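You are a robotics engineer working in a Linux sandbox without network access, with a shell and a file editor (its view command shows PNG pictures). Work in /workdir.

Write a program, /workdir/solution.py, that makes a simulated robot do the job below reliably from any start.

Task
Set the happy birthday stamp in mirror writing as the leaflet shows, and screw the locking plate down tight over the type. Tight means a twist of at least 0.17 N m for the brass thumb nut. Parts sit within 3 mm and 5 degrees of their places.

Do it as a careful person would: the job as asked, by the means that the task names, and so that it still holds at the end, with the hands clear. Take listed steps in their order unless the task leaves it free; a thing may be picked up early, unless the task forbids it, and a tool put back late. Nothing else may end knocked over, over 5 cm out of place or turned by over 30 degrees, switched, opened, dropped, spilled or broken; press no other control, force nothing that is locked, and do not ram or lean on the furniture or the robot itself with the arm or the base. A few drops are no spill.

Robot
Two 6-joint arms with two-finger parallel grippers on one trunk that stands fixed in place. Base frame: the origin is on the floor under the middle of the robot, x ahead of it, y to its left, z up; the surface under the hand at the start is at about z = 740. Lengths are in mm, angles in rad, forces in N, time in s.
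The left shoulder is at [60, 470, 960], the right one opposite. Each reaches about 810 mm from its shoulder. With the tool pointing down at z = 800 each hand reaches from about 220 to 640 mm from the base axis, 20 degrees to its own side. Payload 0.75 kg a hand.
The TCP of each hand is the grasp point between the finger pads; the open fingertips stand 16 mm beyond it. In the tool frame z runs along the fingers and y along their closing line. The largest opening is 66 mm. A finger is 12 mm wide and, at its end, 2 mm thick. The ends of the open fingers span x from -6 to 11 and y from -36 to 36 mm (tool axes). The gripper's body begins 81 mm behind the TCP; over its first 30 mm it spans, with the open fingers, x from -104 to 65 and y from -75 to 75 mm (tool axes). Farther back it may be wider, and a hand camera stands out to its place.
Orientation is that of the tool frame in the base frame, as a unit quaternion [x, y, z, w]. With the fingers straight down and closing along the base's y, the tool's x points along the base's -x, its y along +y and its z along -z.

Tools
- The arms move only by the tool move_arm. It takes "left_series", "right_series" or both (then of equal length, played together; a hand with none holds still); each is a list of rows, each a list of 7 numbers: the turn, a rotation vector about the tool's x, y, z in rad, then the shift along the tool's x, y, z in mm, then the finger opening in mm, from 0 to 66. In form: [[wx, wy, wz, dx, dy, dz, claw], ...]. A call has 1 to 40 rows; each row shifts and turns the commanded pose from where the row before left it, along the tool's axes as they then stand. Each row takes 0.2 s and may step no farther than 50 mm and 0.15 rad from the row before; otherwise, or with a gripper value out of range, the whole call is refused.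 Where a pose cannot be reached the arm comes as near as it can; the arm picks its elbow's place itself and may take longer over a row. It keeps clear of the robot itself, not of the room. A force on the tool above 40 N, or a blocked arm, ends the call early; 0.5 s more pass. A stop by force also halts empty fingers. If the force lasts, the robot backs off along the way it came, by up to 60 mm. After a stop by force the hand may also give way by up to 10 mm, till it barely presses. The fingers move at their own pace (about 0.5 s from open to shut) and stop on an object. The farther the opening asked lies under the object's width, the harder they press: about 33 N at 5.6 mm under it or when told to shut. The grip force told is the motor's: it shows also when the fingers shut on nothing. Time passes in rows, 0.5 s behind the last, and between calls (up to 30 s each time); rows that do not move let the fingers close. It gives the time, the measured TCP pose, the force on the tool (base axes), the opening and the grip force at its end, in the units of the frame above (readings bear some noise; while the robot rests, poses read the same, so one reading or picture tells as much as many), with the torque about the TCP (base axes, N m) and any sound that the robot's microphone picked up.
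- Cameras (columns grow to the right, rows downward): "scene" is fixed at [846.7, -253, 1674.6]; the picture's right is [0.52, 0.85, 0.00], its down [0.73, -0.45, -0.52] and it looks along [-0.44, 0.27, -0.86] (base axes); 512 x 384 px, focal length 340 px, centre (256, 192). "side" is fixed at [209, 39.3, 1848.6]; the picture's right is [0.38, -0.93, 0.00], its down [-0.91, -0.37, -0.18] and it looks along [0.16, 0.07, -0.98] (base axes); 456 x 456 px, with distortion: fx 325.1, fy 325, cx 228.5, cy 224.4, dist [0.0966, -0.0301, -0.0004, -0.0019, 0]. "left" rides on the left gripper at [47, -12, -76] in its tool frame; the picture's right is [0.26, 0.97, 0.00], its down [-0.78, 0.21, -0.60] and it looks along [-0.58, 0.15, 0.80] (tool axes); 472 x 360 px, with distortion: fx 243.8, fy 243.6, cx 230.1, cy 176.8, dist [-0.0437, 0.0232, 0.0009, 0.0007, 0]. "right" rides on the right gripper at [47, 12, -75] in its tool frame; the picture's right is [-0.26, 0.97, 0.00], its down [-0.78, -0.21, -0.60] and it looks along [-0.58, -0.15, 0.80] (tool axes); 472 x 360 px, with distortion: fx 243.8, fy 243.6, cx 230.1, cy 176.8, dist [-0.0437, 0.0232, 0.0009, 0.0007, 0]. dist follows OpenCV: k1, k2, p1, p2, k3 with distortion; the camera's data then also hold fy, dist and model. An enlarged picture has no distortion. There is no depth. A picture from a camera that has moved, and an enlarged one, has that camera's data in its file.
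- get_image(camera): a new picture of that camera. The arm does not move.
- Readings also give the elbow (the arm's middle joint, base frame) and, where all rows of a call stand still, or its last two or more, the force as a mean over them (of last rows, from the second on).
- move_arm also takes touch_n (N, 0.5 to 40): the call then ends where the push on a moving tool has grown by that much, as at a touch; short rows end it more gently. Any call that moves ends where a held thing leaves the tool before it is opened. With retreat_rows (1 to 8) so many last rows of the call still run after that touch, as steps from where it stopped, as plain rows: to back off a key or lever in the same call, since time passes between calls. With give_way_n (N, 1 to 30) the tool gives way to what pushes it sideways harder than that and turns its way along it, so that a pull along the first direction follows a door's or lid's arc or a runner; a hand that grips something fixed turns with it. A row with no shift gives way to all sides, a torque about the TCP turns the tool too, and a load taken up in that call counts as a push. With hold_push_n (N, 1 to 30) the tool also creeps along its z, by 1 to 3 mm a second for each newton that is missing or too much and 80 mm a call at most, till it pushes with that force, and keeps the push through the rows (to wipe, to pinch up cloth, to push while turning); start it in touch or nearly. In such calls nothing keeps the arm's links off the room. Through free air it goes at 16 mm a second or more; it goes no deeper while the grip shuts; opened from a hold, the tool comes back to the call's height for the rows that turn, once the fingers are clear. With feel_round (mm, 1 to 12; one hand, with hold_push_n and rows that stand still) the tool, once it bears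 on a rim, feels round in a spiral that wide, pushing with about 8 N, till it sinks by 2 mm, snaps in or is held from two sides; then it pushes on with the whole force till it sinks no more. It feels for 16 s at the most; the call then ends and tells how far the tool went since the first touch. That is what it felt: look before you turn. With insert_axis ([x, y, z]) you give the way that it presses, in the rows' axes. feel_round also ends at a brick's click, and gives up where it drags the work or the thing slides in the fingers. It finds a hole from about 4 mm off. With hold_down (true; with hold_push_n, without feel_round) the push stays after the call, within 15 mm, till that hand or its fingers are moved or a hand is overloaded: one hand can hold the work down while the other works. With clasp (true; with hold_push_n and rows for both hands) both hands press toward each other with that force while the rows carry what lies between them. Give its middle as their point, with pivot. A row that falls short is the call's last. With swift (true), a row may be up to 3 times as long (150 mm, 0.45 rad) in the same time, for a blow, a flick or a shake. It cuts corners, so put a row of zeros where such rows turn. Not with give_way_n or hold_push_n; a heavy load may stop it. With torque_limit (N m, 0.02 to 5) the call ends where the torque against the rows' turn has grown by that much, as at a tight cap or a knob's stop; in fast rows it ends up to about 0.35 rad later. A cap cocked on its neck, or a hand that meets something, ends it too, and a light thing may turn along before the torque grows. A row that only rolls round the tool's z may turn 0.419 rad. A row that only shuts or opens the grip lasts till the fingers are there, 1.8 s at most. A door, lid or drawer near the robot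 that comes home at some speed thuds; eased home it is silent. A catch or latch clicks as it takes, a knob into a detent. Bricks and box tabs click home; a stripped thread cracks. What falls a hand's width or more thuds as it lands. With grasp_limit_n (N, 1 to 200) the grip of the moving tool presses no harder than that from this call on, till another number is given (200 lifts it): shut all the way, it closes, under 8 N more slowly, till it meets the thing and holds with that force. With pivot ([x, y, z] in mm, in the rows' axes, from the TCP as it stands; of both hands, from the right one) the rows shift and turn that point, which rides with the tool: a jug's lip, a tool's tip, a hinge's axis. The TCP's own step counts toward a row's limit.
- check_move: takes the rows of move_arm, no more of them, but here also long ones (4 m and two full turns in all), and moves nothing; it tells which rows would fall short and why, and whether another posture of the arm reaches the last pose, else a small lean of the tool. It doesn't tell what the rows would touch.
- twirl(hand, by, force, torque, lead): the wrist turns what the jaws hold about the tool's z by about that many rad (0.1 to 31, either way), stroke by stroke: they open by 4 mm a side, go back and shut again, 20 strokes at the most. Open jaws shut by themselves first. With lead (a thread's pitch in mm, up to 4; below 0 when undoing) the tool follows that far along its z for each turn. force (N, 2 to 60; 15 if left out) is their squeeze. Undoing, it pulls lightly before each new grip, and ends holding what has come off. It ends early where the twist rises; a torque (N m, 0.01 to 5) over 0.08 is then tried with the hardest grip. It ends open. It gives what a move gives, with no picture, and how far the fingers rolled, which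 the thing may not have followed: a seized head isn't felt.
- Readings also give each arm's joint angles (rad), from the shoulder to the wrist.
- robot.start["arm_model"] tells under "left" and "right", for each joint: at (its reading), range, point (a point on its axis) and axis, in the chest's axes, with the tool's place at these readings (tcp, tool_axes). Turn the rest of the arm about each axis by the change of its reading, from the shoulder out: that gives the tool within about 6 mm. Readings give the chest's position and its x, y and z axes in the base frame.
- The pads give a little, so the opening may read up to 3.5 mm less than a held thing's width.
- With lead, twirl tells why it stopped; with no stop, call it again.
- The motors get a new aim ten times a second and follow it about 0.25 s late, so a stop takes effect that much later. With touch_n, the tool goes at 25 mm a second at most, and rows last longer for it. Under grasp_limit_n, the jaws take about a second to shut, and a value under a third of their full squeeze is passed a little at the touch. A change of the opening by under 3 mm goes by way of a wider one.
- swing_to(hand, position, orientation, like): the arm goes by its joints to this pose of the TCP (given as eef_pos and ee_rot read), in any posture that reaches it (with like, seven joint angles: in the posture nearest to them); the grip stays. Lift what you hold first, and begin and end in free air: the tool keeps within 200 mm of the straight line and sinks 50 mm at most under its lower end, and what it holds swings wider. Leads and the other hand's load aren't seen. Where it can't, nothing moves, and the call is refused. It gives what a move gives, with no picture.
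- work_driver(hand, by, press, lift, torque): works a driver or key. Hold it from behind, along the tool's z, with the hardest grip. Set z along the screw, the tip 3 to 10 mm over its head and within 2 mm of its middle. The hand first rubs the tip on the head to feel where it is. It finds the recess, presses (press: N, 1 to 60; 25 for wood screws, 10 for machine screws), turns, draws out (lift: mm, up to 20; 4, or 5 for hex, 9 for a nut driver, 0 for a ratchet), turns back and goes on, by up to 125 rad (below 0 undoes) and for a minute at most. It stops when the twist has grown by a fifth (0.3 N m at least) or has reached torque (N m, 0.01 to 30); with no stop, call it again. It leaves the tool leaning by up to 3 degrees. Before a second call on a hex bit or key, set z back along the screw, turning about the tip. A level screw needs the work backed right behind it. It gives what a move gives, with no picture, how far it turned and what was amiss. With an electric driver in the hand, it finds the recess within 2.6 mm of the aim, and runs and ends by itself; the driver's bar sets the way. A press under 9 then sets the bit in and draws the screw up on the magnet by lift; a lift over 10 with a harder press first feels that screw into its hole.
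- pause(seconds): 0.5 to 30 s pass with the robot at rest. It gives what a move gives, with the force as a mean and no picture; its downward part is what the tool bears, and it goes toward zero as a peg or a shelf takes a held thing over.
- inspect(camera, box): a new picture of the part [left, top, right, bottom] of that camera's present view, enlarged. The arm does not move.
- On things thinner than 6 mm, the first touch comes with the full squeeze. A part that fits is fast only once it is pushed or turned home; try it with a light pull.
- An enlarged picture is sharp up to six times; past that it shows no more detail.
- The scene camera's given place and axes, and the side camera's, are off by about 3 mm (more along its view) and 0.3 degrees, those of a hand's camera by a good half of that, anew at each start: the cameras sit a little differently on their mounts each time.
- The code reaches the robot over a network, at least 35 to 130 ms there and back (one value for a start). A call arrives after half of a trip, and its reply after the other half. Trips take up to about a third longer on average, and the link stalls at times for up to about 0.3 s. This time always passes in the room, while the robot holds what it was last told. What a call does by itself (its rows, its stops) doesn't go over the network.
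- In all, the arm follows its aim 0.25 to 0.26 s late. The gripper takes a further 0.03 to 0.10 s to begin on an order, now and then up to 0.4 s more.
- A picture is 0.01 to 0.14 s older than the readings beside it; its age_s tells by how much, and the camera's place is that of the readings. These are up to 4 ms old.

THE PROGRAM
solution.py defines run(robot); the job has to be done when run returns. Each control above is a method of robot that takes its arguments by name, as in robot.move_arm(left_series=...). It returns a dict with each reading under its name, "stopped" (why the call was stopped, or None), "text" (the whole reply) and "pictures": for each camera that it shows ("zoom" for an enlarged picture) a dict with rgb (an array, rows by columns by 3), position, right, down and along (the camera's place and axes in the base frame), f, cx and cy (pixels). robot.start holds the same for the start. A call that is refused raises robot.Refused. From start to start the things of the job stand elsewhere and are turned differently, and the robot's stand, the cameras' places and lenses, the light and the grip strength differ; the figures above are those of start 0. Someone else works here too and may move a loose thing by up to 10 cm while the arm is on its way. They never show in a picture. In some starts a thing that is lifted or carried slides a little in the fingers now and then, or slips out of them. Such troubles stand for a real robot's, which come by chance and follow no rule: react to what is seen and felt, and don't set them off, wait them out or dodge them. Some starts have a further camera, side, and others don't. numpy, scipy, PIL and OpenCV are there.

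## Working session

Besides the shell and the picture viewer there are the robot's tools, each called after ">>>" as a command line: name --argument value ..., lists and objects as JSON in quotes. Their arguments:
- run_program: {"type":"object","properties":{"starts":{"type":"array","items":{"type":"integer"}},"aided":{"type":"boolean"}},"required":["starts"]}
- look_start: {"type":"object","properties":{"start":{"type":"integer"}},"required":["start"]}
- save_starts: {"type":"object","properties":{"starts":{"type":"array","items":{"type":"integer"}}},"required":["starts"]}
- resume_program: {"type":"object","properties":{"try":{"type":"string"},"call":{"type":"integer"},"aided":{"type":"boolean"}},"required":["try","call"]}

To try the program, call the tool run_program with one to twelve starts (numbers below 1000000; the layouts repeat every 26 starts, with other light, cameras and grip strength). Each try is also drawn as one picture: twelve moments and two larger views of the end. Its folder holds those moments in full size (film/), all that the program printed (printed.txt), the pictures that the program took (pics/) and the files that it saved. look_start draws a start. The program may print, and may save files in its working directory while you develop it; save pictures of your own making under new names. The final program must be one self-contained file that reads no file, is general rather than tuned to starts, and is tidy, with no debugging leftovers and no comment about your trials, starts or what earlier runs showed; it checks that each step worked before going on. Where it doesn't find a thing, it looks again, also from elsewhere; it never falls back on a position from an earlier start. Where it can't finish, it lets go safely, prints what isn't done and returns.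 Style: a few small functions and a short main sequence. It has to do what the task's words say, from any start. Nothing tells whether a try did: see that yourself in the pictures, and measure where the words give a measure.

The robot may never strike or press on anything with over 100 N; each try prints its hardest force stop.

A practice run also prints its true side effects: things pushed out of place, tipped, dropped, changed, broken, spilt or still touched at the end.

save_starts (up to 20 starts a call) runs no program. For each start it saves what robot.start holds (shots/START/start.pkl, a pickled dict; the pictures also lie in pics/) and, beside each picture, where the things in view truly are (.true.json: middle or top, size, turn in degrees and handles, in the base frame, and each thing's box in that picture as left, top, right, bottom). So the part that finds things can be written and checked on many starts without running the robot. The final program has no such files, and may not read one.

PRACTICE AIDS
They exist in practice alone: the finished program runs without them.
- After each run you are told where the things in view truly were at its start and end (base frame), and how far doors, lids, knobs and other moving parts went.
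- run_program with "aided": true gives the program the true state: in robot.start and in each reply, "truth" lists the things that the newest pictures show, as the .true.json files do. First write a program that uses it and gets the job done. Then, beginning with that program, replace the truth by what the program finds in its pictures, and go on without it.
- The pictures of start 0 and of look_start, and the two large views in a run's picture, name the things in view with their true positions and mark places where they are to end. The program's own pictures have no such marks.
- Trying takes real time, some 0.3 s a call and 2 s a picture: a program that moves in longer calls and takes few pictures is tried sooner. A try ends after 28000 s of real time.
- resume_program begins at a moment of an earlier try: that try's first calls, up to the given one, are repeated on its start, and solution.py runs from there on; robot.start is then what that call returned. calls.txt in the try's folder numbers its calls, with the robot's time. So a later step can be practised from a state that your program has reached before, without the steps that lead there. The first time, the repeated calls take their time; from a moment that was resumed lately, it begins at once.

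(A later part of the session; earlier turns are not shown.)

```bash
cd /workdir && cat src/h_plan.py; sed -n 1,325p src/i_skills.py
```

```text
# ---------------------------------------------------------------- grasps and plans

HOVER, PLATE_HOVER = 42, 64
FINGER_POINTS = np.array([(x, side, side * k, 16 - up, 2 + 0.29 * min(up, 64)) for up in np.r_[0:30:2.5, 30:96:8]
                          for x in np.linspace(-4 - 0.16 * up, 7.5 + 0.27 * up, 4) for side in (1, -1) for k in (0, 0.5, 1)])
BODY_POINTS = np.array([(x, y, z) for x in np.linspace(-104, 65, 14) for y in np.linspace(-75, 75, 13) for z in (-77, -125)
                        if z > -100 or abs(y) == 75 or x in (-104, 65)] + circle(45, -200, n=8))


def opening(width, play):
    return np.minimum(width + 2 * np.minimum(play, width + 1), 66)


def hand_points(widths, play):
    """Points on the hand, for each width, while the fingers open from it by `play` a side."""
    x, side, share, z, thick = FINGER_POINTS.T
    y = side * (widths[:, None] / 2 - 0.6) + share * ((opening(widths, play) - widths)[:, None] / 2 + 0.3 + thick)
    fingers = np.stack(np.broadcast_arrays(x, y, z), -1)
    return np.concatenate([fingers, np.broadcast_to(BODY_POINTS, (len(widths), *BODY_POINTS.shape))], 1)


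class Grasps:
    """Ways to hold a thing: the tool's pose on it, its width there, a cost, and a further cost for fitting it so."""

    def __init__(self, entries):
        point, closing, approach, depth, along, self.widths, self.costs, self.final = map(np.array, zip(*entries))
        self.poses = np.array([frame(np.c_[np.cross(c, a), c, a], p) @ shift(-x, 0, d - 16)
                               for p, c, a, d, x in zip(point, closing, approach, depth, along)])


def leaning(closing, degrees):
    return rot(closing * rad(degrees)) @ -Z


def tip_depth(reach, degrees):
    """How far the tips go past a point if their lower corner is to be `reach` below it."""
    return (reach - 5.75 * abs(np.sin(rad(degrees)))) / abs(np.cos(rad(degrees)))


GRASPS = {
    TYPE: Grasps([(23 * Z, c, leaning(c, a), depth, 2.2 + x, 14 + abs(c[1]), (8 - depth) / 4 + abs(x) / 10,
                   (a / 20) ** 2 + max(0, a - 5) / 2 if c[1] and abs(a) <= 40 and depth > 4 else np.inf)
                  for c in (X, -X, Y, -Y) for a in range(-170, 181, 10) if c[0] or abs(a) <= 130 for depth in (8, 5, 2)
                  for x in ((0, -2, 2) if c[1] and abs(a) <= 30 else (0,))]
                 + [(16.6 * Z, c, rot(Z * rad(a)) @ X, depth, 2.2, 33.3, 4 - depth / 4, np.inf)
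                    for c in (Z, -Z) for a in range(0, 360, 15) for depth in (5, 2)]),
    NUT: Grasps([(9 * Z, c, leaning(c, a), np.clip(tip_depth(6.5 if abs(a) < 90 else 3.5, a), 1, 7), 0.0, 24.4, 0,
                  (a / 4) ** 2 if abs(a) <= 20 else np.inf)
                 for c in np.array(circle(1, 0, n=24)) for a in np.outer((1, -1), (0, 10, 20, 30, 42, 55, 80, 125, 140, 170)).flat]),
    PLATE: Grasps([((x, 0, 2), c, leaning(c, a), tip_depth(6.3, a), 1.7, 58, 0, (x / 6) ** 2 + max(0, -a))
                   for c in (Y, -Y) for a in range(-50, 51, 5) for x in range(-30, 31, 10)]
                  + [((x, y, 2), roll @ c, roll @ leaning(c, a), tip_depth(5.5, a), 1.7, 5.3, 2, np.inf)
                     for y in (27, -27) for roll in (rot(-X * np.sign(y) * rad(r)) for r in (12, 18, 24))
                     for c in (Y, -Y) for a in range(-30, 31, 10) for x in (0, 30, -30, 55, -55)])}

SIDEWAYS = {TYPE: [rot(rad(tilt)) for tilt in (90 * Y, -90 * Y, 98 * X, -98 * X)], NUT: [rot(90 * rad(way)) for way in circle(1, 0, n=12)]}


def backed(tool):
    """The pose from which a tool comes in along its fingers."""
    return tool @ shift(0, 0, HOVER / tool[2, 2])


def strain(bench, relief, tools, widths, play):
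    """For each arm, the cost of bringing the hand to each of the poses and opening it there: reach, lean and clearance."""
    tilt, roll = np.arccos(np.clip(-tools[:, 2, 2], -1, 1)), np.arcsin(np.clip(tools[:, 2, 1], -1, 1))
    room = np.array([np.minimum(*(arm.solutions(shift(0, 0, up) @ tools)[1] for up in (0, HOVER))) for arm in bench.arms])
    costs = np.where((room > 2) & (tilt < 1.1) & (abs(roll) < 0.45), np.maximum(25 - room, 0) ** 2 / 150 + 2 * np.maximum(7 - room, 0), np.inf)
    k = np.flatnonzero(np.isfinite(costs).any(0))
    points = hand_points(widths[k], play) @ tools[k, :3, :3].transpose(0, 2, 1) + tools[k, None, :3, 3]
    hit, close, near = (relief.depth(points, margin) for margin in range(3))
    costs[:, k] += 30 * np.clip(hit, 0, 4) + 2 * np.clip(close + 1, 0, 1.5) + 0.4 * np.clip(near + 2.5, 0, 2.5)
    body, back = points[:, len(FINGER_POINTS):], tools[k, None, :3, 2] * HOVER / tools[k, 2, 2, None, None]
    costs[:, k[np.maximum(relief.depth(body, 2), relief.depth(body + back, 3)) > 0]] = np.inf
    for failed in bench.failures:
        costs += 8 * (norm((tools - failed) * [60, 60, 60, 1], axis=(1, 2)) < 30)
    return costs + (tilt / 0.5) ** 2 + (roll / 0.15) ** 2


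def rate(bench, relief, shape, pose, play, slack=0):
    """The cost of each grasp, for each arm, on a thing at a pose, and the tool's poses; `slack` turns these by some degrees."""
    grasps = GRASPS[shape]
    tools = pose @ grasps.poses
    tips, turn = tools[:, :3, 3] + 12 * tools[:, :3, 2], spin(Z * rad(slack))
    tools = turn @ tools
    tools[:, :3, 3] += tips - apply(turn, tips)
    return strain(bench, relief, tools, grasps.widths, play) + grasps.costs + (slack / 8) ** 2, tools


def standing(shape, turn, point):
    """A thing's pose with its middle over a point and its lowest corner at that point's height."""
    return frame(turn, point - Z * ((shape.corners - shape.middle) @ turn[2]).min()) @ shift(*-shape.middle)


def free_spots(bench, relief):
    """Free places on the board: the best for both arms, and for each of them."""
    grid = apply(bench.board, [(x, y, 0) for x in range(-130, 131, 10) for y in range(-310, 311, 10)])
    ring = np.array(circle(14, 0) + circle(26, 10))
    grid = grid[relief.depth(grid[:, None] + ring * [0.3, 0.3, 0], 3) < 1]
    crowd = 25 * (relief.depth(grid[:, None] + ring * [1, 1, 0] + 12 * Z, 3) > 0)
    spans = np.array([norm(grid[:, :2] - arm.shoulder[:2], axis=1) for arm in bench.arms])
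    spots = []
    for cost in (spans.max(0), spans.max(0), *np.maximum(spans, 440)):
        taken = sum(1000 * (norm(grid - spot, axis=1) < 45) for spot in spots)
        spots.append(grid[np.argmin(cost + crowd + taken + spans.max(0) / 20)])
    return spots


def plan(bench, thing, goals):
    """The next move that brings a thing toward one of the goals, or upright if there is none.

    Gives cost, arm, the tool's pose for taking it, the grasp's number, where to put it, and whether that is a goal.
    """
    relief, shape = bench.relief(thing), thing.shape
    lowest = min(thing.corners(), key=lambda corner: corner[2])
    ground = bench.ground(lowest)
    drop = np.clip(lowest[2], BOARD + FLOOR if ground == BOARD + RIM else ground, ground) - lowest[2]
    drop *= abs(drop) < 12 and shape is not PLATE
    ways = [rate(bench, relief, shape, shift(0, 0, drop) @ thing.pose, 10, slack) for slack in (0, 12, -12, 24, -24)[:1 if shape is PLATE else 5]]
    here = np.min([costs for costs, _ in ways], 0)
    stops = [(goal, rate(bench, relief, shape, goal, 5.5)[0] + GRASPS[shape].final, 0) for goal in goals]

    def cheapest(costs, stops):
        return min(((costs + there).min() + rest, i) for i, (_, there, rest) in enumerate(stops)) if stops else (0, 0)

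    def waypoints():
        if shape is PLATE:
            poses = [bench.battens @ shift(x, y, 0) @ spin(Z * yaw) for x, y, yaw in
                     itertools.product((-15, 0, 15), (-17, 0, 17), (-0.33, -0.22, -0.11, 0, 0.11, 0.22, 0.33))]
            yield [pose for pose in poses if relief.depth(apply(pose, PLATE.points), 2) < 2], 13
            return
        sideways = max(SIDEWAYS[shape], key=lambda flat: flat[2] @ thing.pose[2, :3])
        for turn, enough in (np.eye(3), 16), (sideways, 60), (rot(X * np.pi), 200):
            yield [standing(shape, rot(Z * yaw) @ turn, spot) for spot in free_spots(bench, relief)
                   for yaw in rad(np.arange(0, 360, 30))], enough

    for poses, enough in waypoints():
        if stops and cheapest(here, stops)[0] < enough:
            break
        ratings = [rate(bench, relief, shape, pose, 8)[0] for pose in poses]
        stops += [(pose, costs, 8 + cheapest(costs, stops)[0]) for pose, costs in zip(poses, ratings)]
    cost, i = cheapest(here, stops)
    arm, k = np.unravel_index(np.argmin(here + stops[i][1]), here.shape)
    tools = min(ways, key=lambda way: way[0][arm, k])[1]
    return cost, bench.arms[arm], shift(0, 0, -drop) @ tools[k], k, stops[i][0], i < len(goals)


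def resting_place(bench, wanted):
    """Where to set the load down as it really sits in the fingers: the pose to bring it to, and the one it will settle in."""
    arm, load = bench.load
    relief, shape, hinge = bench.relief(), load.shape, load.pose[1, :3]
    places = [(0, wanted[:3, :3], apply(wanted, shape.middle) * [1, 1, 0] + BOARD * Z)]
    turns = [(4, wanted[:3, :3])] + [(40, turn) for turn in SIDEWAYS[shape]]
    places += [(cost, rot(Z * yaw) @ turn, spot) for spot in free_spots(bench, relief) for cost, turn in turns
               for yaw in rad(np.arange(0, 360, 30))]
    costs, poses, settled = zip(*[(cost + abs(lean) / 2, standing(shape, turn @ rot(hinge * rad(lean)), spot), standing(shape, turn, spot))
                                  for cost, turn, spot in places for lean in (0, 7, -7, 14, -14)])
    costs += strain(bench, relief, np.array(poses) @ inv(load.pose), np.full(len(poses), arm.gap + 1), 8)[bench.arms.index(arm)]
    say("  rest", np.argmin(costs), costs.min())
    return poses[np.argmin(costs)], settled[np.argmin(costs)]


# ---------------------------------------------------------------- taking and putting

def refit(shape, view, pose, reach, spread):
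    """A thing up to `reach` mm from where it is expected: how well it is seen, and its pose."""
    scale = view.focal / norm(pose[:3, 3] - view.pose[:3, 3])
    found = [fit(shape, view, start, spread) for start in [pose] + search(shape, view, [pose], 4 * round(reach * scale / 4), 4, 1)]
    return best(found if shape is PLATE else [(likeness(shape, view, pose), pose) for _, pose in found])


def settle(arm, pose, claw=None):
    """Moves the tool straight to a pose and takes out what is left sideways with the wrist."""
    for _ in range(2):
        arm.line(pose, claw)
        tip = apply(arm.pose, 12 * Z)
        miss = apply(pose, 12 * Z) - tip
        say("  settle", miss)
        if abs(miss[2]) < 2:
            break
        if abs(miss[2]) > 5:
            arm.resync()
    if norm(miss[:2]) > 1.3:
        arm.play([arm.aim + arm.trim(tip, miss)])


def check_load(bench, view, loose=False):
    """Measures how the load sits in the fingers, more freely if it may sit `loose`; False if it is gone."""
    arm, load = bench.load
    if arm.gap < 8:
        say("  GONE", arm.gap)
        back = (bench.lost - arm.pose[:3, 3])[:2]
        bench.load, bench.lost = None, np.r_[arm.pose[:2, 3] + back / max(1, norm(back) / 30), BOARD]
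        return False
    bench.lost = arm.pose[:3, 3]
    pose, axes, pivot = arm.pose @ load.pose, arm.pose[:3, :3], arm.pose @ shift(2, 0, 12)
    if load.shape is TYPE:
        view.hide(apply(pose, corners_of([(-9, -8, 8), (9, 8, 34)])), False)

    def rated(score, seen):
        sure, name, _ = read_glyph(view, seen, [load.name]) if load.name in STROKES else (0, None, None)
        return score * (min(1, sure / 0.62) if name else 1), seen

    def merit(found):
        return evidence(load.shape, view, found[1]) - min(1000 * norm(untwist(inv(pose) @ found[1])[3:]) ** 2, 30)

    spread = (2, 1, 2, 0.012, 0.015, 0.012) if loose else (0.4, 0.3, 0.4, 0.006, 0.012, 0.006)
    score, seen = rated(*fit(load.shape, view, pose, spread, axes=axes))
    if score < 0.45 or loose:
        angles = np.arange(-24, 25, 1.5 if load.shape is PLATE else 4) if score < 0.45 else [0]
        poses = search(load.shape, view, [pivot @ spin(Y * angle) @ inv(pivot) @ pose for angle in rad(angles)], 32, 4, 4)
        others = [rated(*fit(load.shape, view, p, (3, 3, 3, 0.012, 0.04, 0.012), axes=axes)) for p in poses]
        others = [(s, p) for s, p in others if s > max(score + 0.1 * (not loose), 0.5) and abs((p - pose)[:3, 3] @ axes[:, 1]) < 3]
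        score, seen = max([(score, seen)] + others, key=merit)
    say("  held", score, deg(inv(pose) @ seen), arm.gap)
    if score > 0.4:
        load.pose = inv(arm.pose) @ seen
    return True


def look_again(bench, arm, thing, pose):
    """Checks from close by that a thing is at a pose, and enters it as it is seen. False if it is not there."""
    view = bench.look_at(arm, apply(pose, thing.shape.middle), 1 if thing.shape is PLATE else 1.5)
    score, seen = refit(thing.shape, view, pose, 12, (8, 8, 6, 0.04, 0.04, 0.1))
    note("hover", view, [(thing.shape, seen)], score)
    say("  hover", score, deg(inv(pose) @ seen))
    bench.things = [other for other in bench.things if other is not thing]
    there = score > (0.23 if leans(pose) else 0.35)
    if there:
        thing.score = 0
        bench.update(thing, view, score, seen)
    elif thing.shape is PLATE:
        thing.pose = bench.locate(PLATE, pose, "plate")
    else:
        bench.observe(view)
        return False
    bench.things.append(thing)
    return there


def free_neighbour(bench, thing):
    """The type or nut that stands close beside a thing, if there is one; one in the holder counts as loose from now on."""
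    seated = {Thing(TYPE, bench.holder @ part.pose, part.name): part for part in bench.placed if not bench.covered()}
    others = [t for t in [*bench.things, *seated] if t is not thing and t.shape is not PLATE and norm(t.middle() - thing.middle()) < 38]
    other = min(others, key=lambda t: norm(t.middle() - thing.middle()), default=None)
    if other in seated:
        bench.place([part for part in bench.placed if part is not seated[other]])
        bench.things.append(other)
    return other


def pick(bench, thing, goals, may_clear=True):
    """Takes a thing, or what is in its way. Gives where it is to go and whether that is a goal; None if the hand stays empty."""
    for _ in range(4):
        cost, arm, tool, k, destination, final = plan(bench, thing, goals)
        say("plan", thing.name, thing.middle().round(), arm.name, cost, final, "tilt", np.degrees(np.arccos(-tool[2, 2])), k)
        cramp = strain(bench, bench.relief(thing), tool[None], GRASPS[thing.shape].widths[[k]], 10).min() if cost > 35 else 0
        other = cramp > 35 and may_clear and thing.shape is not PLATE and free_neighbour(bench, thing)
        if other:
            return pick(bench, other, [], False)
        if cramp > 110 or not np.isfinite(cost):
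            bench.things.remove(thing)
            return None
        bench.travel(arm, backed(tool), 66)
        before, name = thing.pose, thing.name
        if not look_again(bench, arm, thing, before) or thing.name != name:
            return None
        change = untwist(inv(before) @ thing.pose)
        tool = thing.pose @ inv(before) @ tool
        if norm(change[:3]) < 10 and norm(change[3:]) < 0.12 and arm.solve(tool, 0) is not None:
            break
    grasps, lying, bench.origin = GRASPS[thing.shape], thing.pose, thing.pose
    width, grasp = grasps.widths[k], grasps.poses[k]
    if thing.shape is PLATE:
        settle(arm, shift(0, 0, 10) @ tool)
    settle(arm, tool, opening(width, 9.5))
    arm.grip(0)
    if abs(arm.gap + 1 - width) > 2.5:
        say("  missed", arm.gap)
        bench.failures.append(tool)
        arm.grip(opening(width, 9.5))
        arm.line(backed(arm.pose))
        bench.things.remove(thing)
        return None
    held, grip = inv(arm.pose) @ lying, apply(grasp, (2, 0, 10))
    turn = rot(np.cross(held[:3, :3] @ grasp[:3, 1], Y)) @ held[:3, :3]
    thing.pose, bench.load = frame(turn, apply(held, grip) * [1, 0, 1]) @ shift(*-grip), (arm, thing)
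    if thing.shape is not PLATE or final:
        arm.line(shift(0, 0, PLATE_HOVER if thing.shape is PLATE else HOVER) @ arm.pose)
        view = bench.look_at(arm, apply(arm.pose, 16 * Z), 1 if thing.shape is PLATE else 2)
        kept = check_load(bench, view, True)
        note("lifted", view, [(thing.shape, arm.pose @ thing.pose)])
        if not kept:
            thing.pose = lying
            return None
    bench.things.remove(thing)
    return destination, final


def let_go(arm, play):
    """Opens the fingers by `play` a side and draws the hand back."""
    arm.grip(min(66, arm.gap + 2 * play + 1.2))
    arm.line(backed(arm.pose))


def put_down(bench, pose):
    """Sets the load down, or slides the plate on its battens, and looks how it lies."""
    arm, load = bench.load
    pose, settled = (pose, pose) if load.shape is PLATE else resting_place(bench, pose)
    if load.shape is not PLATE or norm((arm.pose @ load.pose - pose)[:3, 3]) > 60:
        bench.travel(arm, shift(0, 0, HOVER) @ pose @ inv(load.pose))
        if not check_load(bench, bench.look_at(arm, apply(arm.pose, 16 * Z), 2)):
            return
        if load.shape is not PLATE:
            pose, settled = resting_place(bench, settled)
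            if norm((arm.pose @ load.pose - pose)[:2, 3]) > 20:
                bench.travel(arm, shift(0, 0, HOVER) @ pose @ inv(load.pose))
    arm.line(shift(0, 0, 1.5 if load.shape is PLATE else -3) @ pose @ inv(load.pose), pace=12)
    say("  put", deg(inv(pose) @ arm.pose @ load.pose))
    load.pose, bench.load, bench.lost = settled, None, settled[:3, 3]
    let_go(arm, 8)
    arm.grip(66)
    look_again(bench, arm, load, settled)


# ---------------------------------------------------------------- fitting parts to the holder

def track_holder(bench, view, point, anew=False, turn=1.5):
    """Measures the holder, which may have shifted, or turned about a point by some degrees. False if it is not seen.

    `anew` means that it has been out of sight, so that it may be far off.
    """
    stamp, old, lift = bench.stamp, bench.holder, 1.5 if anew else 0.7
    poses = [shift(*point) @ spin(Z * angle) @ shift(*-point) @ old for angle in rad(np.arange(-turn, turn + 0.1, 1.5))]
    poses = [old] + glide(stamp, view, poses, 8, 8, 1, 4) + (glide(stamp, view, [old], 105, 12, 1.5, 3) if anew else [])
    found = [fit(stamp, view, pose, (2, 2, lift, 0.008, 0.008, 0.02), (4, 3, 2, 2)) for pose in poses]

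    def moved(pose):
        return apply(pose @ inv(old), point) - point

    score, holder = max(found, key=lambda f: evidence(stamp, view, f[1]) - min(0.6 * norm(moved(f[1])), 8) - (moved(f[1])[2] / lift) ** 2)
    say("  holder", score, deg(inv(old) @ holder))
    if score < 0.35 or norm(moved(holder)) > 11:
        return False
    bench.holder = level(holder, holder[2, 3])
    return True


def relocate(bench):
    bench.holder = level(bench.locate(bench.stamp, bench.holder, "holder"), BOARD)


def view_holder(bench, x, slant=0):
    """Measures the holder afresh in a picture from above of the place `x` along it, and gives that picture."""
    for _ in range(3):
        point = apply(bench.holder, (x, 0, 30))
        view = bench.view_from_above(point, 190, 1.5, heading(bench.holder) % np.pi - np.pi / 2, slant)
        if view:
            view.blocks = []
            seen = track_holder(bench, view, point, True, 6)
            view.blocks = [(bench.holder, bench.stamp.boxes)]
            note("above", view, [(bench.stamp, bench.holder)])
            if seen:
                return view
        relocate(bench)
    raise GaveUp("the holder is not to be seen")


def sight(bench, goal, zoom, anew=False):
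    """Takes a picture and gives the load's pose relative to its goal, or None if the load or the holder is gone."""
    arm, load = bench.load
    view = bench.look_at(arm, apply(arm.pose, 30 * Z), zoom)
    if not check_load(bench, view, anew):
        return None
    pose, view.blocks = arm.pose @ load.pose, []
    view.cover(load.shape, pose, 0.8)
    seen = track_holder(bench, view, pose[:3, 3], anew)
    say("   load", deg(inv(bench.holder @ goal) @ pose))
    note("sight", view, [(load.shape, pose), (bench.stamp, bench.holder)], 0, arm.name, arm.joints, arm.aim, goal)
    return untwist(inv(bench.holder @ goal) @ pose) if seen else None


def over(bench, goal, height, aside=0):
    """The tool's pose that holds the load above its goal."""
    return bench.holder @ shift(aside, 0, height) @ goal @ inv(bench.load[1].pose)


def arrive(bench, goal, height, zoom, aside=0):
    """Brings the load above its goal and gives its offset from it; looks for the holder if that has been moved."""
    arm = bench.load[0]
    for _ in range(3):
        bench.travel(arm, over(bench, goal, height, aside))
        offset = sight(bench, goal, zoom, True)
        if offset is not None or not bench.load:
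            return offset
        relocate(bench)
    return None


def press_in(bench, goal, offset, entry, depth, radius, sway=0.0):
    """Lowers the load, now at `offset` from its goal, to the height `entry` and works it `depth` down from there."""
    arm, load = bench.load
    foot = (arm.pose @ load.pose)[:3, 3]
    arm.wiggle_down(foot, apply(bench.holder @ goal, entry * Z) - foot, -offset[5] * (load.shape is not NUT), depth, radius, sway)


def insert(bench, goal):
    """Lowers the held type into its pocket, steering by the hand's camera. True if it is in."""
    arm, entry, pressed, inside = bench.load[0], RIM - FLOOR, 0, 0
    aside = 3 * np.sign([goal[0, 3] - t.pose[0, 3] for t in bench.placed if norm(t.pose[:3, 3] - goal[:3, 3]) < 20]).sum()
    offset = arrive(bench, goal, HOVER + 2, 1.2, aside)
    for _ in range(12):
        if offset is None or offset[2] > entry + 7 and arm.solve(over(bench, goal, entry), 0.5) is None:
            return False
        if offset[2] < 3.5 and norm(offset[:2]) < 2.2:
            if offset[2] < 1.8 or inside:
                return True
            press_in(bench, goal, offset, offset[2], 4, 1.2)
            inside += 1
        elif offset[2] > entry + 7 or norm(offset[:2]) > 4.5 or pressed % 2:
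            if offset[2] < entry + 3:
                arm.line(over(bench, goal, entry + 14, aside / 2))
            arm.line(over(bench, goal, entry + 3.5, aside / 3))
            pressed += pressed % 2
        else:
            press_in(bench, goal, offset, entry, 5, 2.4 + 0.2 * pressed, 0.004 * pressed)
            pressed += 1
        offset = sight(bench, goal, 1.6)
    return False


def line_up(bench, goal, height):
    """Steers the load by the wrist till the shoulder alone would sink it to `height` over its goal. Gives its offset."""
    arm, load = bench.load
    for k in range(8):
        offset = sight(bench, goal, 1.1)
        if offset is None:
            return None
        foot = (arm.pose @ load.pose)[:3, 3]
        miss = apply(bench.holder @ goal, height * Z) - foot
        change = arm.trim(foot, miss, -offset[5], -miss[2]) * [0, 0, 0, 1, 1, 1]
        step = arm.rates(foot) @ change
        say("  line", step[:3] @ bench.holder[:3, :3], step[5] * 1000)
        if (abs(np.r_[step[:3] @ bench.holder[:3, :2], step[5]]) < np.array([0.9, 0.5, 0.006]) * (1 + k / 6)).all():
            break
        arm.nudge(change)
    return offset


def lay_plate(bench, goal):
    """Lowers the held plate over the types and studs; lifts it and begins anew where it sticks. True if it is down."""
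    if len(bench.placed) < len(POCKETS):
        return False
    arm, load = bench.load
    offset, gate = arrive(bench, goal, PLATE_HOVER, 1.1), TYPE_TOP - 2 - goal[2, 3]
    for _ in range(6):
        if offset is None:
            return False
        lowering = np.eye(6)[1] / -arm.rates((arm.pose @ load.pose)[:3, 3])[2, 1]
        arm.follow([arm.solutions(over(bench, goal, gate)[None])[0][0] - 10 * lowering], pace=15)
        arm.nudge(np.zeros(6))
        offset = line_up(bench, goal, gate)
        if offset is None:
            return False
        ease, stuck = arm.aim - arm.joints, 0
        arm.nudge(lowering * (offset[2] - gate + 2), 5)
        offset = sight(bench, goal, 1.1)
        while offset is not None and offset[2] > 2.5 and stuck < (3 if norm(offset[:2]) < 3.5 else 1):
            height, through = offset[2], offset[2] + goal[2, 3] < STUD_TOP - 4
            press_in(bench, goal, offset, height, height + 2 if through else 6, 1.3 + 0.4 * stuck, 0.006 + 0.002 * stuck)
            arm.relax(ease)
            offset = sight(bench, goal, 1.1)
            stuck = stuck + 1 if offset is not None and offset[2] > height - 2 else 0
        if offset is None or offset[2] < 4.5:
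            return offset is not None
        arm.line(shift(0, 0, gate + 22 - offset[2]) @ arm.pose)
        offset = sight(bench, goal, 1.1, True)
    return False


def start_nut(bench, goal):
    """Puts the held nut on a stud and gives it a first turn. True if it has slipped over the stud's end."""
    arm, pressed = bench.load[0], 0
    offset = arrive(bench, goal, 25, 1.3)
    for _ in range(12):
```

```bash
cd /workdir && cat src/j_main.py; sed -n 1,45p src/e_calib.py; cat dbg.py main.py
```

```text
# ---------------------------------------------------------------- the job

def get_bearings(bench):
    """Finds holder, plate, board and leaflet, and calibrates both arms."""
    robot, arms, middle = bench.robot, bench.arms, np.array([490.0, 20, BOARD])
    for arm in arms:
        arm.resync()
        arm.go_home()
    for _ in range(3):
        close, wide = fixed_views(robot, middle, 480), fixed_views(robot, middle + 130 * X, 900)
        holder = seek(arms, close, "holder", HOLDER, middle - 30 * X, np.arange(0, 360, 2.5), 160)
        plate = seek(arms, close, "plate", PLATE, middle + (95, 0, 8), np.arange(0, 180, 2.5), 160)
        board = level(seek(arms, wide, "board", WORK_BOARD, middle, np.arange(-12, 13), 140), BOARD)
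        leaflet = seek(arms, wide, "leaflet", LEAFLET, apply(board, 200 * X), np.arange(-25, 26), 90, spin(-Y * rad(60)))
        bench.holder = calibrate(arms, level(holder, BOARD))
        if bench.holder is not None:
            error = shift(*(bench.holder - holder)[:2, 3], 0)
            bench.board, bench.battens, bench.leaflet = error @ board, error @ level(plate, BOARD + 8), error @ leaflet
            bench.things, bench.lost = [Thing(PLATE, bench.battens, "plate")], bench.holder[:3, 3]
            say("cal", deg(bench.holder), STATE["resid"].std(0), len(STATE["resid"]))
            return
    raise GaveUp("the hands do not see the holder clearly")


def survey(bench):
    """Looks over the whole table afresh for types and nuts."""
    bench.things, bench.failures = [thing for thing in bench.things if thing.shape is PLATE], []
    for point in bench.tiles():
        bench.visit(point)
    bench.clear_doubts()
    say("survey", len(bench.things), *[f"{t.name}{t.middle().round().astype(int).tolist()}{np.degrees(np.arccos(t.pose[2, 2])):.0f}" for t in bench.things])


def find(bench, name, goal):
    """The loose part of that name, else a type that is unread or misread; but first whatever lies on the holder or is missing."""
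    def candidates():
        names, wanted = [t.name for t in bench.things + bench.placed], sum(LEAFLET_STEPS, [])
        return ([t for t in bench.things if t.shape is not PLATE and bench.ground(t.middle()) > BOARD]
                or [t for t in bench.things if t.name == name]
                or [t for t in bench.things if t.shape is TYPE and name in STROKES and names.count(t.name) > wanted.count(t.name)
                    and (t.name is None or t.tries < 2)])

    def complete():
        return bench.count() >= bench.known and candidates()

    if name == "plate" and not any(thing.shape is PLATE for thing in bench.things):
        bench.things.append(Thing(PLATE, bench.locate(PLATE, frame(bench.battens[:3, :3], bench.lost), name), name))
    if not complete():
        view_holder(bench, 0)
    bench.look_round(complete)
    bench.known = bench.count()
    if not candidates():
        raise GaveUp(f"no {name} is to be seen")
    shoulder = min((arm.shoulder for arm in bench.arms), key=lambda shoulder: norm(shoulder - goal))
    return min(candidates(), key=lambda t: norm(t.middle() - shoulder) + 1000 * (t.name not in (name, None)) * (t.tries + t.pose[2, 2]))


def fetch(bench, name, goals):
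    """Gets a part into a hand that can bring it to one of the goals (in the holder's frame). Gives that goal."""
    for _ in range(18):
        thing = find(bench, name, apply(bench.holder, goals[0][:3, 3]))
        bench.lost, thing.tries = thing.middle(), thing.tries + 1
        move = pick(bench, thing, [bench.holder @ goal for goal in goals if thing.name == name])
        if move and move[1]:
            return inv(bench.holder) @ move[0]
        if move:
            put_down(bench, move[0])
    raise GaveUp(f"the {name} could not be taken")


def set_aside(bench):
    """Lifts the load, if there is one, off the holder and puts it down on a free place."""
    if bench.load:
        arm, load = bench.load
        arm.line(shift(0, 0, HOVER) @ arm.pose)
        upright = standing(load.shape, rot(Z * heading(arm.pose @ load.pose)), free_spots(bench, bench.relief())[0])
        put_down(bench, bench.origin if load.shape is PLATE else upright)


def sits(bench, view, part):
    """Whether a picture shows a part in its place in the holder."""
    place = bench.holder @ part.pose
    score, seen = refit(part.shape, view, place, 3, (3, 3, 3, 0.03, 0.03, 0.03))
    sure, name, turned = read_glyph(view, seen) if part.shape is TYPE else (0, None, seen)
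    offset = untwist(inv(place) @ (turned if sure > 0.62 else seen))
    say("SET", part.name, score, deg(inv(place) @ seen), sure, name)
    clear = name == part.name if sure > 0.62 else score > (0.5 if part.shape is PLATE else 0.35)
    return clear and norm(offset[:2]) < 2.6 and abs(offset[2]) < 4.8 and norm(offset[3:]) < 0.08


def is_seated(bench, arm, part):
    """Checks that a part which the hand has just let go of is in its place; looks from farther off if in doubt."""
    point = apply(bench.holder, part.middle())
    view = arm.look(point, 1.2)
    view.blocks = [(bench.holder @ part.pose, part.shape.boxes)]
    track_holder(bench, view, point)
    view.blocks = [(bench.holder, bench.stamp.boxes)]
    note("set", view, [(part.shape, bench.holder @ part.pose)])
    return sits(bench, view, part) or sits(bench, view_holder(bench, part.pose[0, 3]), part)


def mount(bench, name, goals, lower, seat):
    """Brings a part over one of its goals and `lower`s it there. True if it ends in its place, at the height `seat`."""
    checkpoint(bench)
    goal = fetch(bench, name, goals)
    arm, load = bench.load
    if lower(bench, goal):
        part, bench.load = Thing(load.shape, shift(*goal[:2, 3], seat), name), None
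        let_go(arm, 5.5)
        if is_seated(bench, arm, part):
            bench.place(bench.placed + [part])
            return True
    set_aside(bench)
    if load.shape is TYPE:
        bench.doubts.append(apply(bench.holder @ goal, TYPE.middle))
    return False


def turned(pose, count):
    return [pose @ spin(Z * 2 * np.pi * k / count) for k in range(count)]


def proofread(bench):
    """Strikes off the types that do not stand in their pockets. True if there are none."""
    doubtful = [part for part in bench.placed if part.shape is TYPE]
    for slant, x in itertools.product((0, 20), (-36, 36)):
        near = [part for part in doubtful if abs(part.pose[0, 3] - x) < 40]
        if near:
            view = view_holder(bench, x, slant)
            doubtful = [part for part in doubtful if part not in near or not sits(bench, view, part)]
    bench.place([part for part in bench.placed if part not in doubtful])
    for part in doubtful:
        bench.lost = apply(bench.holder, part.middle())
        bench.doubts.append(bench.lost)
    return not doubtful


def set_types(bench):
    """Fills the pockets in the leaflet's order, each step from between the arms outward, until all types stand right."""
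    pockets = iter(POCKETS)
    order = [pair for step in LEAFLET_STEPS for pair in sorted(zip(step, pockets), key=lambda pair: abs(apply(bench.holder, (*pair[1], 0))[1]))]
    for _ in range(40):
        empty = [(name, pocket) for name, pocket in order if bench.is_empty(pocket)]
        if empty:
            name, pocket = empty[0]
            seated = mount(bench, name, turned(shift(*pocket, FLOOR), 2 if name in SYMMETRIC else 1), insert, FLOOR)
            if not seated:
                proofread(bench)
        elif proofread(bench):
            return
    raise GaveUp("not all types stand in their pockets")


def studs(bench):
    """Each arm with the stud on its side."""
    return list(zip(bench.arms, sorted(STUDS, key=lambda x: apply(bench.holder, x * X)[1])))


def draw_near(bench):
    """Slides each end of the holder toward the robot until the hand on that side can stand upright over its stud."""
    for arm, x in studs(bench) * 3:
        span = (apply(bench.holder, x * X) - arm.shoulder)[:2]
        if norm(span) > 586:
            bench.park(arm)
            grip_stud(bench, arm, x, False)
            arm.line(shift(np.sqrt(578 ** 2 - span[1] ** 2) - span[0], 0, 0) @ arm.pose, pace=8)
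            pivot = bench.holder @ shift(-x, 0, 0)
            stud = apply(inv(pivot) @ arm.pose, 12 * Z)
            bench.holder = pivot @ spin(Z * np.arctan(stud[1] / stud[0])) @ shift(x, 0, 0)
            let_go(arm, 15)
            stud = apply(bench.holder, x * X)
            if not track_holder(bench, arm.look(stud, 1.1), stud, True, 6):
                relocate(bench)
            for thing in list(bench.things):
                if thing.shape is not PLATE and (abs(apply(inv(bench.holder), thing.middle())[:2]) < (141, 49)).all():
                    bench.things.remove(thing)
                    bench.lost = thing.middle() - 25 * X


def nut_height(bench, x):
    """How high a nut sits on the stud at `x`, or None if there is none."""
    view = view_holder(bench, x)
    view.blocks = []
    score, nut = best(refit(NUT, view, bench.holder @ shift(x, 0, NUT_SEAT + up), 5, (3, 3, 5, 0.02, 0.02, 0.01)) for up in (0, 7))
    place = (inv(bench.holder) @ nut)[:3, 3]
    say("has nut", score, place)
    return place[2] if score > 0.35 and norm(place[:2] - (x, 0)) < 5 else None


def screw_on(bench, x):
    """Gets a nut onto the stud at `x` and runs it down to the plate."""
    others = [part for part in bench.placed if part.shape is not NUT or part.pose[0, 3] != x]
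    if others != bench.placed and nut_height(bench, x):
        return
    bench.place(others)
    for _ in range(6):
        height = nut_height(bench, x) if x in bench.begun else None
        draw_near(bench)
        checkpoint(bench)
        if height is None:
            goal = fetch(bench, "nut", turned(shift(x, 0, STUD_TOP), 12))
            arm, height, bench.begun = bench.load[0], STUD_TOP - 7, bench.begun | {x}
            if not start_nut(bench, goal):
                set_aside(bench)
                continue
        else:
            arm = next(arm for arm, stud in studs(bench) if stud == x)
            bench.park(arm)
            grip_stud(bench, arm, x, True)
        down = run_down(bench, arm, x, height)
        let_go(arm, 5.5)
        if down:
            return bench.place(bench.placed + [Thing(NUT, shift(x, 0, NUT_SEAT), "nut")])
    raise GaveUp("a nut would not go onto its stud")


def cover(bench):
    """Lays the plate over the types, which are checked again whenever it had to be put back."""
    for _ in range(5):
        draw_near(bench)
        if mount(bench, "plate", turned(shift(0, 0, PLATE_SEAT + 3.5), 2), lay_plate, PLATE_SEAT):
            return
        if any(thing.shape is PLATE and bench.ground(thing.middle()) <= BOARD for thing in bench.things):
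            set_types(bench)
    raise GaveUp("the plate would not go over the types")


def lock(bench):
    """Tightens the nuts by turns, each while the other hand holds the other, until neither gives any more."""
    draw_near(bench)
    checkpoint(bench)
    for arm, x in studs(bench):
        grip_stud(bench, arm, x, True)
    starts, firm = {arm: np.clip(arm.rolled() - STROKE / 2, -2.8, 2.8 - STROKE) for arm in bench.arms}, 0
    for arm, x in studs(bench) * 12:
        angle = tighten(bench, arm, x, starts)
        firm = 0 if angle > STROKE + 0.1 else firm + (3 if angle < 0.45 else 2)
        if firm >= 12:
            return
    raise GaveUp("the nuts are not sure to be tight")


def withdraw(bench):
    """Puts down what is held, opens the hands and takes them away from the work."""
        set_aside(bench)
    bench.load, low = None, [arm for arm in bench.arms if arm.pose[2, 3] < BOARD + 70]
    for arm in low:
        arm.grip(min(66, arm.gap + 18))
    for arm in low:
        arm.line(backed(arm.pose))
    if bench.board is not None:
        bench.park()


def work(bench):
    """Does what is still to be done."""
    if bench.board is None:
        get_bearings(bench)
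    else:
        view_holder(bench, 0)
    if len(bench.placed) < len(POCKETS) + 1 + len(STUDS):
        survey(bench)
    if not bench.covered():
        set_types(bench)
        cover(bench)
    for x in sorted(STUDS, key=lambda x: x not in bench.begun):
        screw_on(bench, x)
    lock(bench)


def left_to_do(bench):
    missing = {name: count - sum(part.shape is shape for part in bench.placed)
               for name, shape, count in (("types", TYPE, len(POCKETS)), ("plate", PLATE, 1), ("nuts", NUT, len(STUDS)))}
    return [f"{count} {name} not in place" for name, count in missing.items() if count] + ["nuts not sure to be tight"]


def run(robot):
    bench, reasons = Bench(robot), []
    while len(reasons) < 3 and len(set(reasons)) == len(reasons):
        try:
            work(bench)
            print("The types are set, the plate is on and both nuts are tight.")
            return
        except Exception as why:
            say("GAVEUP", traceback.format_exc())
            print("Held up:", why)
            reasons.append(str(why))
        finally:
            withdraw(bench)
    print("Not done:", ", ".join(left_to_do(bench)))


# ---------------------------------------------------------------- the large things, and calibration on the holder

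def fixed_views(robot, point, width):
    """Enlarged pictures of the fixed cameras, about `width` mm wide at the point."""
    views = []
    for name in sorted(set(robot.start["pictures"]) & {"scene", "side"}):
        picture = robot.start["pictures"][name]
        pose = camera_pose(picture)
        zoom = picture["rgb"].shape[0] * norm(pose[:3, 3] - point) / picture["f"] / width
        views.append(View(robot.inspect(camera=name, box=zoom_box(picture, pose, point, zoom))["pictures"]["zoom"], pose))
    return views


def anywhere(shape, view, middle, yaws, reach, base=np.eye(4)):
    """A large thing up to `reach` mm from `middle`, at one of the yaws: fit and pose."""
    poses = [shift(*middle) @ spin(Z * yaw) @ base for yaw in rad(yaws)]
    half = reach + np.ptp(shape.corners, axis=0).max() / 2
    above = view.from_above(apply(poses[0], shape.middle), half, 230 / half)
    poses = search(shape, above, poses, int(reach * 230 / half), 2.6, 6)
    if shape.signed.any():
        poses = [p @ spin(Z * turn) @ shift(8.4 * k, 0, 0) for p in poses for turn in (0, np.pi) for k in range(-2, 3)]
        poses = search(shape, above, poses, 3, 1.5, 10)
    return best(fit(shape, view, pose, (6, 6, 1.5, 0.01, 0.01, 0.05), (4, 3, 2)) for pose in poses)


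def seek(arms, views, name, shape, middle, *where):
    """A large thing's pose in the fixed cameras' views; where these leave doubt, the hands look too."""
    score, pose = best(anywhere(shape, view, middle, *where) for view in views)
    for arm in arms:
        vantage = arm.vantage(middle, 420)
        if score < 0.45 and vantage is not None:
            arm.follow([arm.solve(vantage)])
            score, pose = best([(score, pose), anywhere(shape, arm.look(middle, 1), middle, *where)])
            arm.go_home()
    say("seek", name, score, pose is None or deg(pose))
    if score < 0.3:
        raise GaveUp(f"the {name} is not to be seen")
    return pose


def level(pose, height):
    return shift(*pose[:2, 3], height) @ spin(Z * heading(pose))



import pickle, time
np.set_printoptions(precision=2,suppress=True,linewidth=200)
def draw(view,items,s=1):
    im=cv2.resize((255*(view.rgb[...,::-1]/255.)**.75*(.6+.4*view.open[...,None])).astype("u1"),None,fx=s,fy=s,interpolation=cv2.INTER_CUBIC)
    for (shape,pose),col in zip(items,[(0,255,0),(255,0,255),(255,255,0)]*20):
        if pose is None: continue
        for u in shape.seen(view,pose)[1]:
            if abs(u).max()<3000: cv2.circle(im,tuple(int(x) for x in np.round(((u+.5)*s-.5)*8)),7,col,-1,cv2.LINE_AA,3)
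    return im
def deg(M):
    x=untwist(M); return np.r_[x[:3],np.degrees(x[3:])]
def lite(v): return dict(jpg=cv2.imencode('.jpg',v.rgb,[cv2.IMWRITE_JPEG_QUALITY,97])[1],f=v.focal,cx=v.centre[0],cy=v.centre[1],pose=v.pose,png=cv2.imencode('.png',v.open)[1],blocks=list(v.blocks))
def full(d):
    if 'jpg' in d: d=dict(d,rgb=cv2.imdecode(d['jpg'],1),open=cv2.imdecode(d['png'],0))
    v=View(d,d['pose']); v.open=d['open'].copy(); v.blocks=list(d.get('blocks',[])); return v
LOG=[]; STATE={}; TEXT=[]
SHAPES=dict(TYPE=TYPE,NUT=NUT,HOLDER=HOLDER,PLATE=PLATE,WORK_BOARD=WORK_BOARD,LEAFLET=LEAFLET); SNAME={v:k for k,v in SHAPES.items()}
def note(tag,view,items,*more):
    LOG.append((tag,lite(view),[(SNAME.get(s) or (s.points.astype('f4'),s.ways.astype('f2'),s.signed,s.boxes),p) for s,p in items],*more))
def say(*a):
    TEXT.append(f"[{len(LOG)} t{STATE.get('t',0):.0f} c{STATE.get('n',0)}] "+" ".join(f"{x:.2f}" if isinstance(x,(float,np.floating)) else str(x) for x in a))
class Spy:
    def __init__(s,r): s.r=r; s.start=r.start; s.Refused=r.Refused
    def __getattr__(s,n):
        def f(**k):
            STATE['n']=STATE.get('n',0)+1; x=getattr(s.r,n)(**k); STATE['t']=x.get('t',STATE.get('t',0)); STATE['last']=x
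            odd=[l for l in x['text'].split('\n') if l.split(':')[0] not in x and 'icture' not in l and 'pics' not in l]
            if odd: say('TEXT',n,' | '.join(odd)[:400])
            return x
        return f
POINTS={}
def checkpoint(b):
    th=lambda T:[dict(vars(t),shape=SNAME[t.shape]) for t in T]
    d=dict(vars(b),robot=None,stamp=None,arms=[dict(vars(a),robot=None,partner=None,lens=dict(a.lens,rgb=a.lens['rgb'].shape)) for a in b.arms],things=th(b.things),placed=th(b.placed),load=b.load and (b.arms.index(b.load[0]),th(b.load[1:])))
    POINTS[STATE['n']]=pickle.dumps(d); say("CHECKPOINT",STATE['n'])
def thaw(blob,robot,n):
    d=pickle.loads(blob); STATE['n']=n
    def obj(c,x): o=c.__new__(c); vars(o).update(x); return o
    th=lambda T:[obj(Thing,dict(dict(tries=0),**dict(t,shape=SHAPES[t['shape']]))) for t in T]
    b=obj(Bench,dict(d,robot=robot,things=th(d['things']),placed=th(d['placed']),arms=[obj(Arm,dict(a,robot=robot,lens=dict(a['lens'],rgb=np.zeros(a['lens']['rgb'],'u1')))) for a in d['arms']]))
    b.stamp=stamp_with([p for p in b.placed if p.shape is not NUT]); b.lost=d.get("lost",b.holder[:3,3]); b.known=d.get("known",0); b.doubts=d.get("doubts",[]); b.failures=d.get("failures",[])
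    b.arms[1].partner,b.arms[0].partner=b.arms
    if b.load: b.load=(b.arms[b.load[0]],th(b.load[1])[0])
    return b
def dev(f):
    def run(robot):
        import traceback
        try: f(Spy(robot))
        except Exception: TEXT.append(traceback.format_exc()); print(TEXT[-1][-260:])
        open('log.txt','w').write("\n".join(TEXT)+"\n"); pickle.dump(LOG,open('data.pkl','wb')); pickle.dump(POINTS,open('points.pkl','wb')); print("cpu",round(time.process_time()),"t",STATE.get('t'))
    return run
def shp(n):
    if isinstance(n,str): return SHAPES[n]
    o=Shape.__new__(Shape); o.outline=np.zeros(0,int); o.points,o.ways,o.signed,o.boxes=n[0].astype(float),n[1].astype(float),n[2],n[3]; o.corners=np.concatenate([corners_of(b) for b in o.boxes]); o.middle=(o.corners.min(0)+o.corners.max(0))/2; return o
def probe(bench,starts):
    for arm,x in studs(bench):
        arm.roll(starts[arm],0.4,40); centre_on_nut(bench,arm,x,NUT_SEAT); arm.grip(0); T=[]
        for k in range(7):
            arm.roll(arm.rolled()+0.03,0.06,0); T.append(round(arm.torque*100))
        say("  probe",arm.name,T)
import traceback
run=dev(run)
```

```bash
cd /workdir && sed -n 395,470p runs/047_start230/calls.txt | tr '\n' ';'; python - <<'E'
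import glob,cv2,numpy as np
r='runs/047_start230'
calls=[l.split() for l in open(r+'/calls.txt')]
ins=[c for c in calls if c[3] in('inspect','get_image')]
F=[f for f in sorted(glob.glob(r+'/pics/*.png')) if not f.split('/')[-1].startswith('000')]
print(len(ins),len(F))
T=[]
for c,f in zip(ins[::-1],F[::-1]):
    if 770<float(c[1])<1020:
        im=cv2.resize(cv2.imread(f),(320,240),interpolation=cv2.INTER_AREA); cv2.putText(im,f"{c[0]} {c[1]} {f.split('/')[-1][:3]}",(4,18),0,.6,(0,255,0),2); T.append(im)
T=T[::-1][:42]
while len(T)%6: T.append(0*T[0])
cv2.imwrite('v/a.png',np.vstack([np.hstack(T[i:i+6]) for i in range(0,len(T),6)]))
E
```

```text
395 746.2 s move_arm;396 746.3 s inspect;397 748.2 s move_arm;398 749.6 s move_arm;399 750.3 s move_arm;400 751.5 s move_arm;401 753.2 s move_arm;402 753.3 s inspect;403 755.8 s move_arm;404 755.9 s inspect;405 758.6 s move_arm;406 758.6 s inspect;407 763.1 s move_arm;408 763.1 s inspect;409 766.0 s move_arm;410 767.8 s move_arm;411 767.8 s inspect;412 772.0 s move_arm;413 772.0 s inspect;414 778.3 s move_arm;415 782.5 s move_arm;416 782.6 s inspect;417 790.7 s move_arm;418 790.8 s inspect;419 792.7 s move_arm;420 794.0 s move_arm;421 794.9 s move_arm;422 796.1 s move_arm;423 797.8 s move_arm;424 799.0 s move_arm;425 800.8 s move_arm;426 802.1 s move_arm;427 802.2 s inspect;428 804.5 s move_arm;429 804.6 s inspect;430 806.5 s move_arm;431 807.9 s move_arm;432 808.8 s move_arm;433 809.9 s move_arm;434 812.1 s move_arm;435 812.1 s inspect;436 814.7 s move_arm;437 815.5 s swing_to;438 816.3 s swing_to;439 816.3 s inspect;440 820.1 s move_arm;441 820.2 s inspect;442 828.1 s move_arm;443 828.2 s inspect;444 835.5 s move_arm;445 835.5 s inspect;446 842.9 s move_arm;447 842.9 s inspect;448 851.3 s move_arm;449 851.3 s inspect;450 859.2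 s move_arm;451 859.2 s inspect;452 866.6 s move_arm;453 866.6 s inspect;454 873.5 s move_arm;455 873.5 s inspect;456 880.7 s move_arm;457 880.7 s inspect;458 888.1 s move_arm;459 888.2 s inspect;460 895.5 s move_arm;461 895.5 s inspect;462 902.6 s move_arm;463 902.6 s inspect;464 909.7 s move_arm;465 909.8 s inspect;466 917.1 s move_arm;467 917.1 s inspect;468 923.6 s move_arm;469 923.6 s inspect;470 930.9 s move_arm;239 239
```

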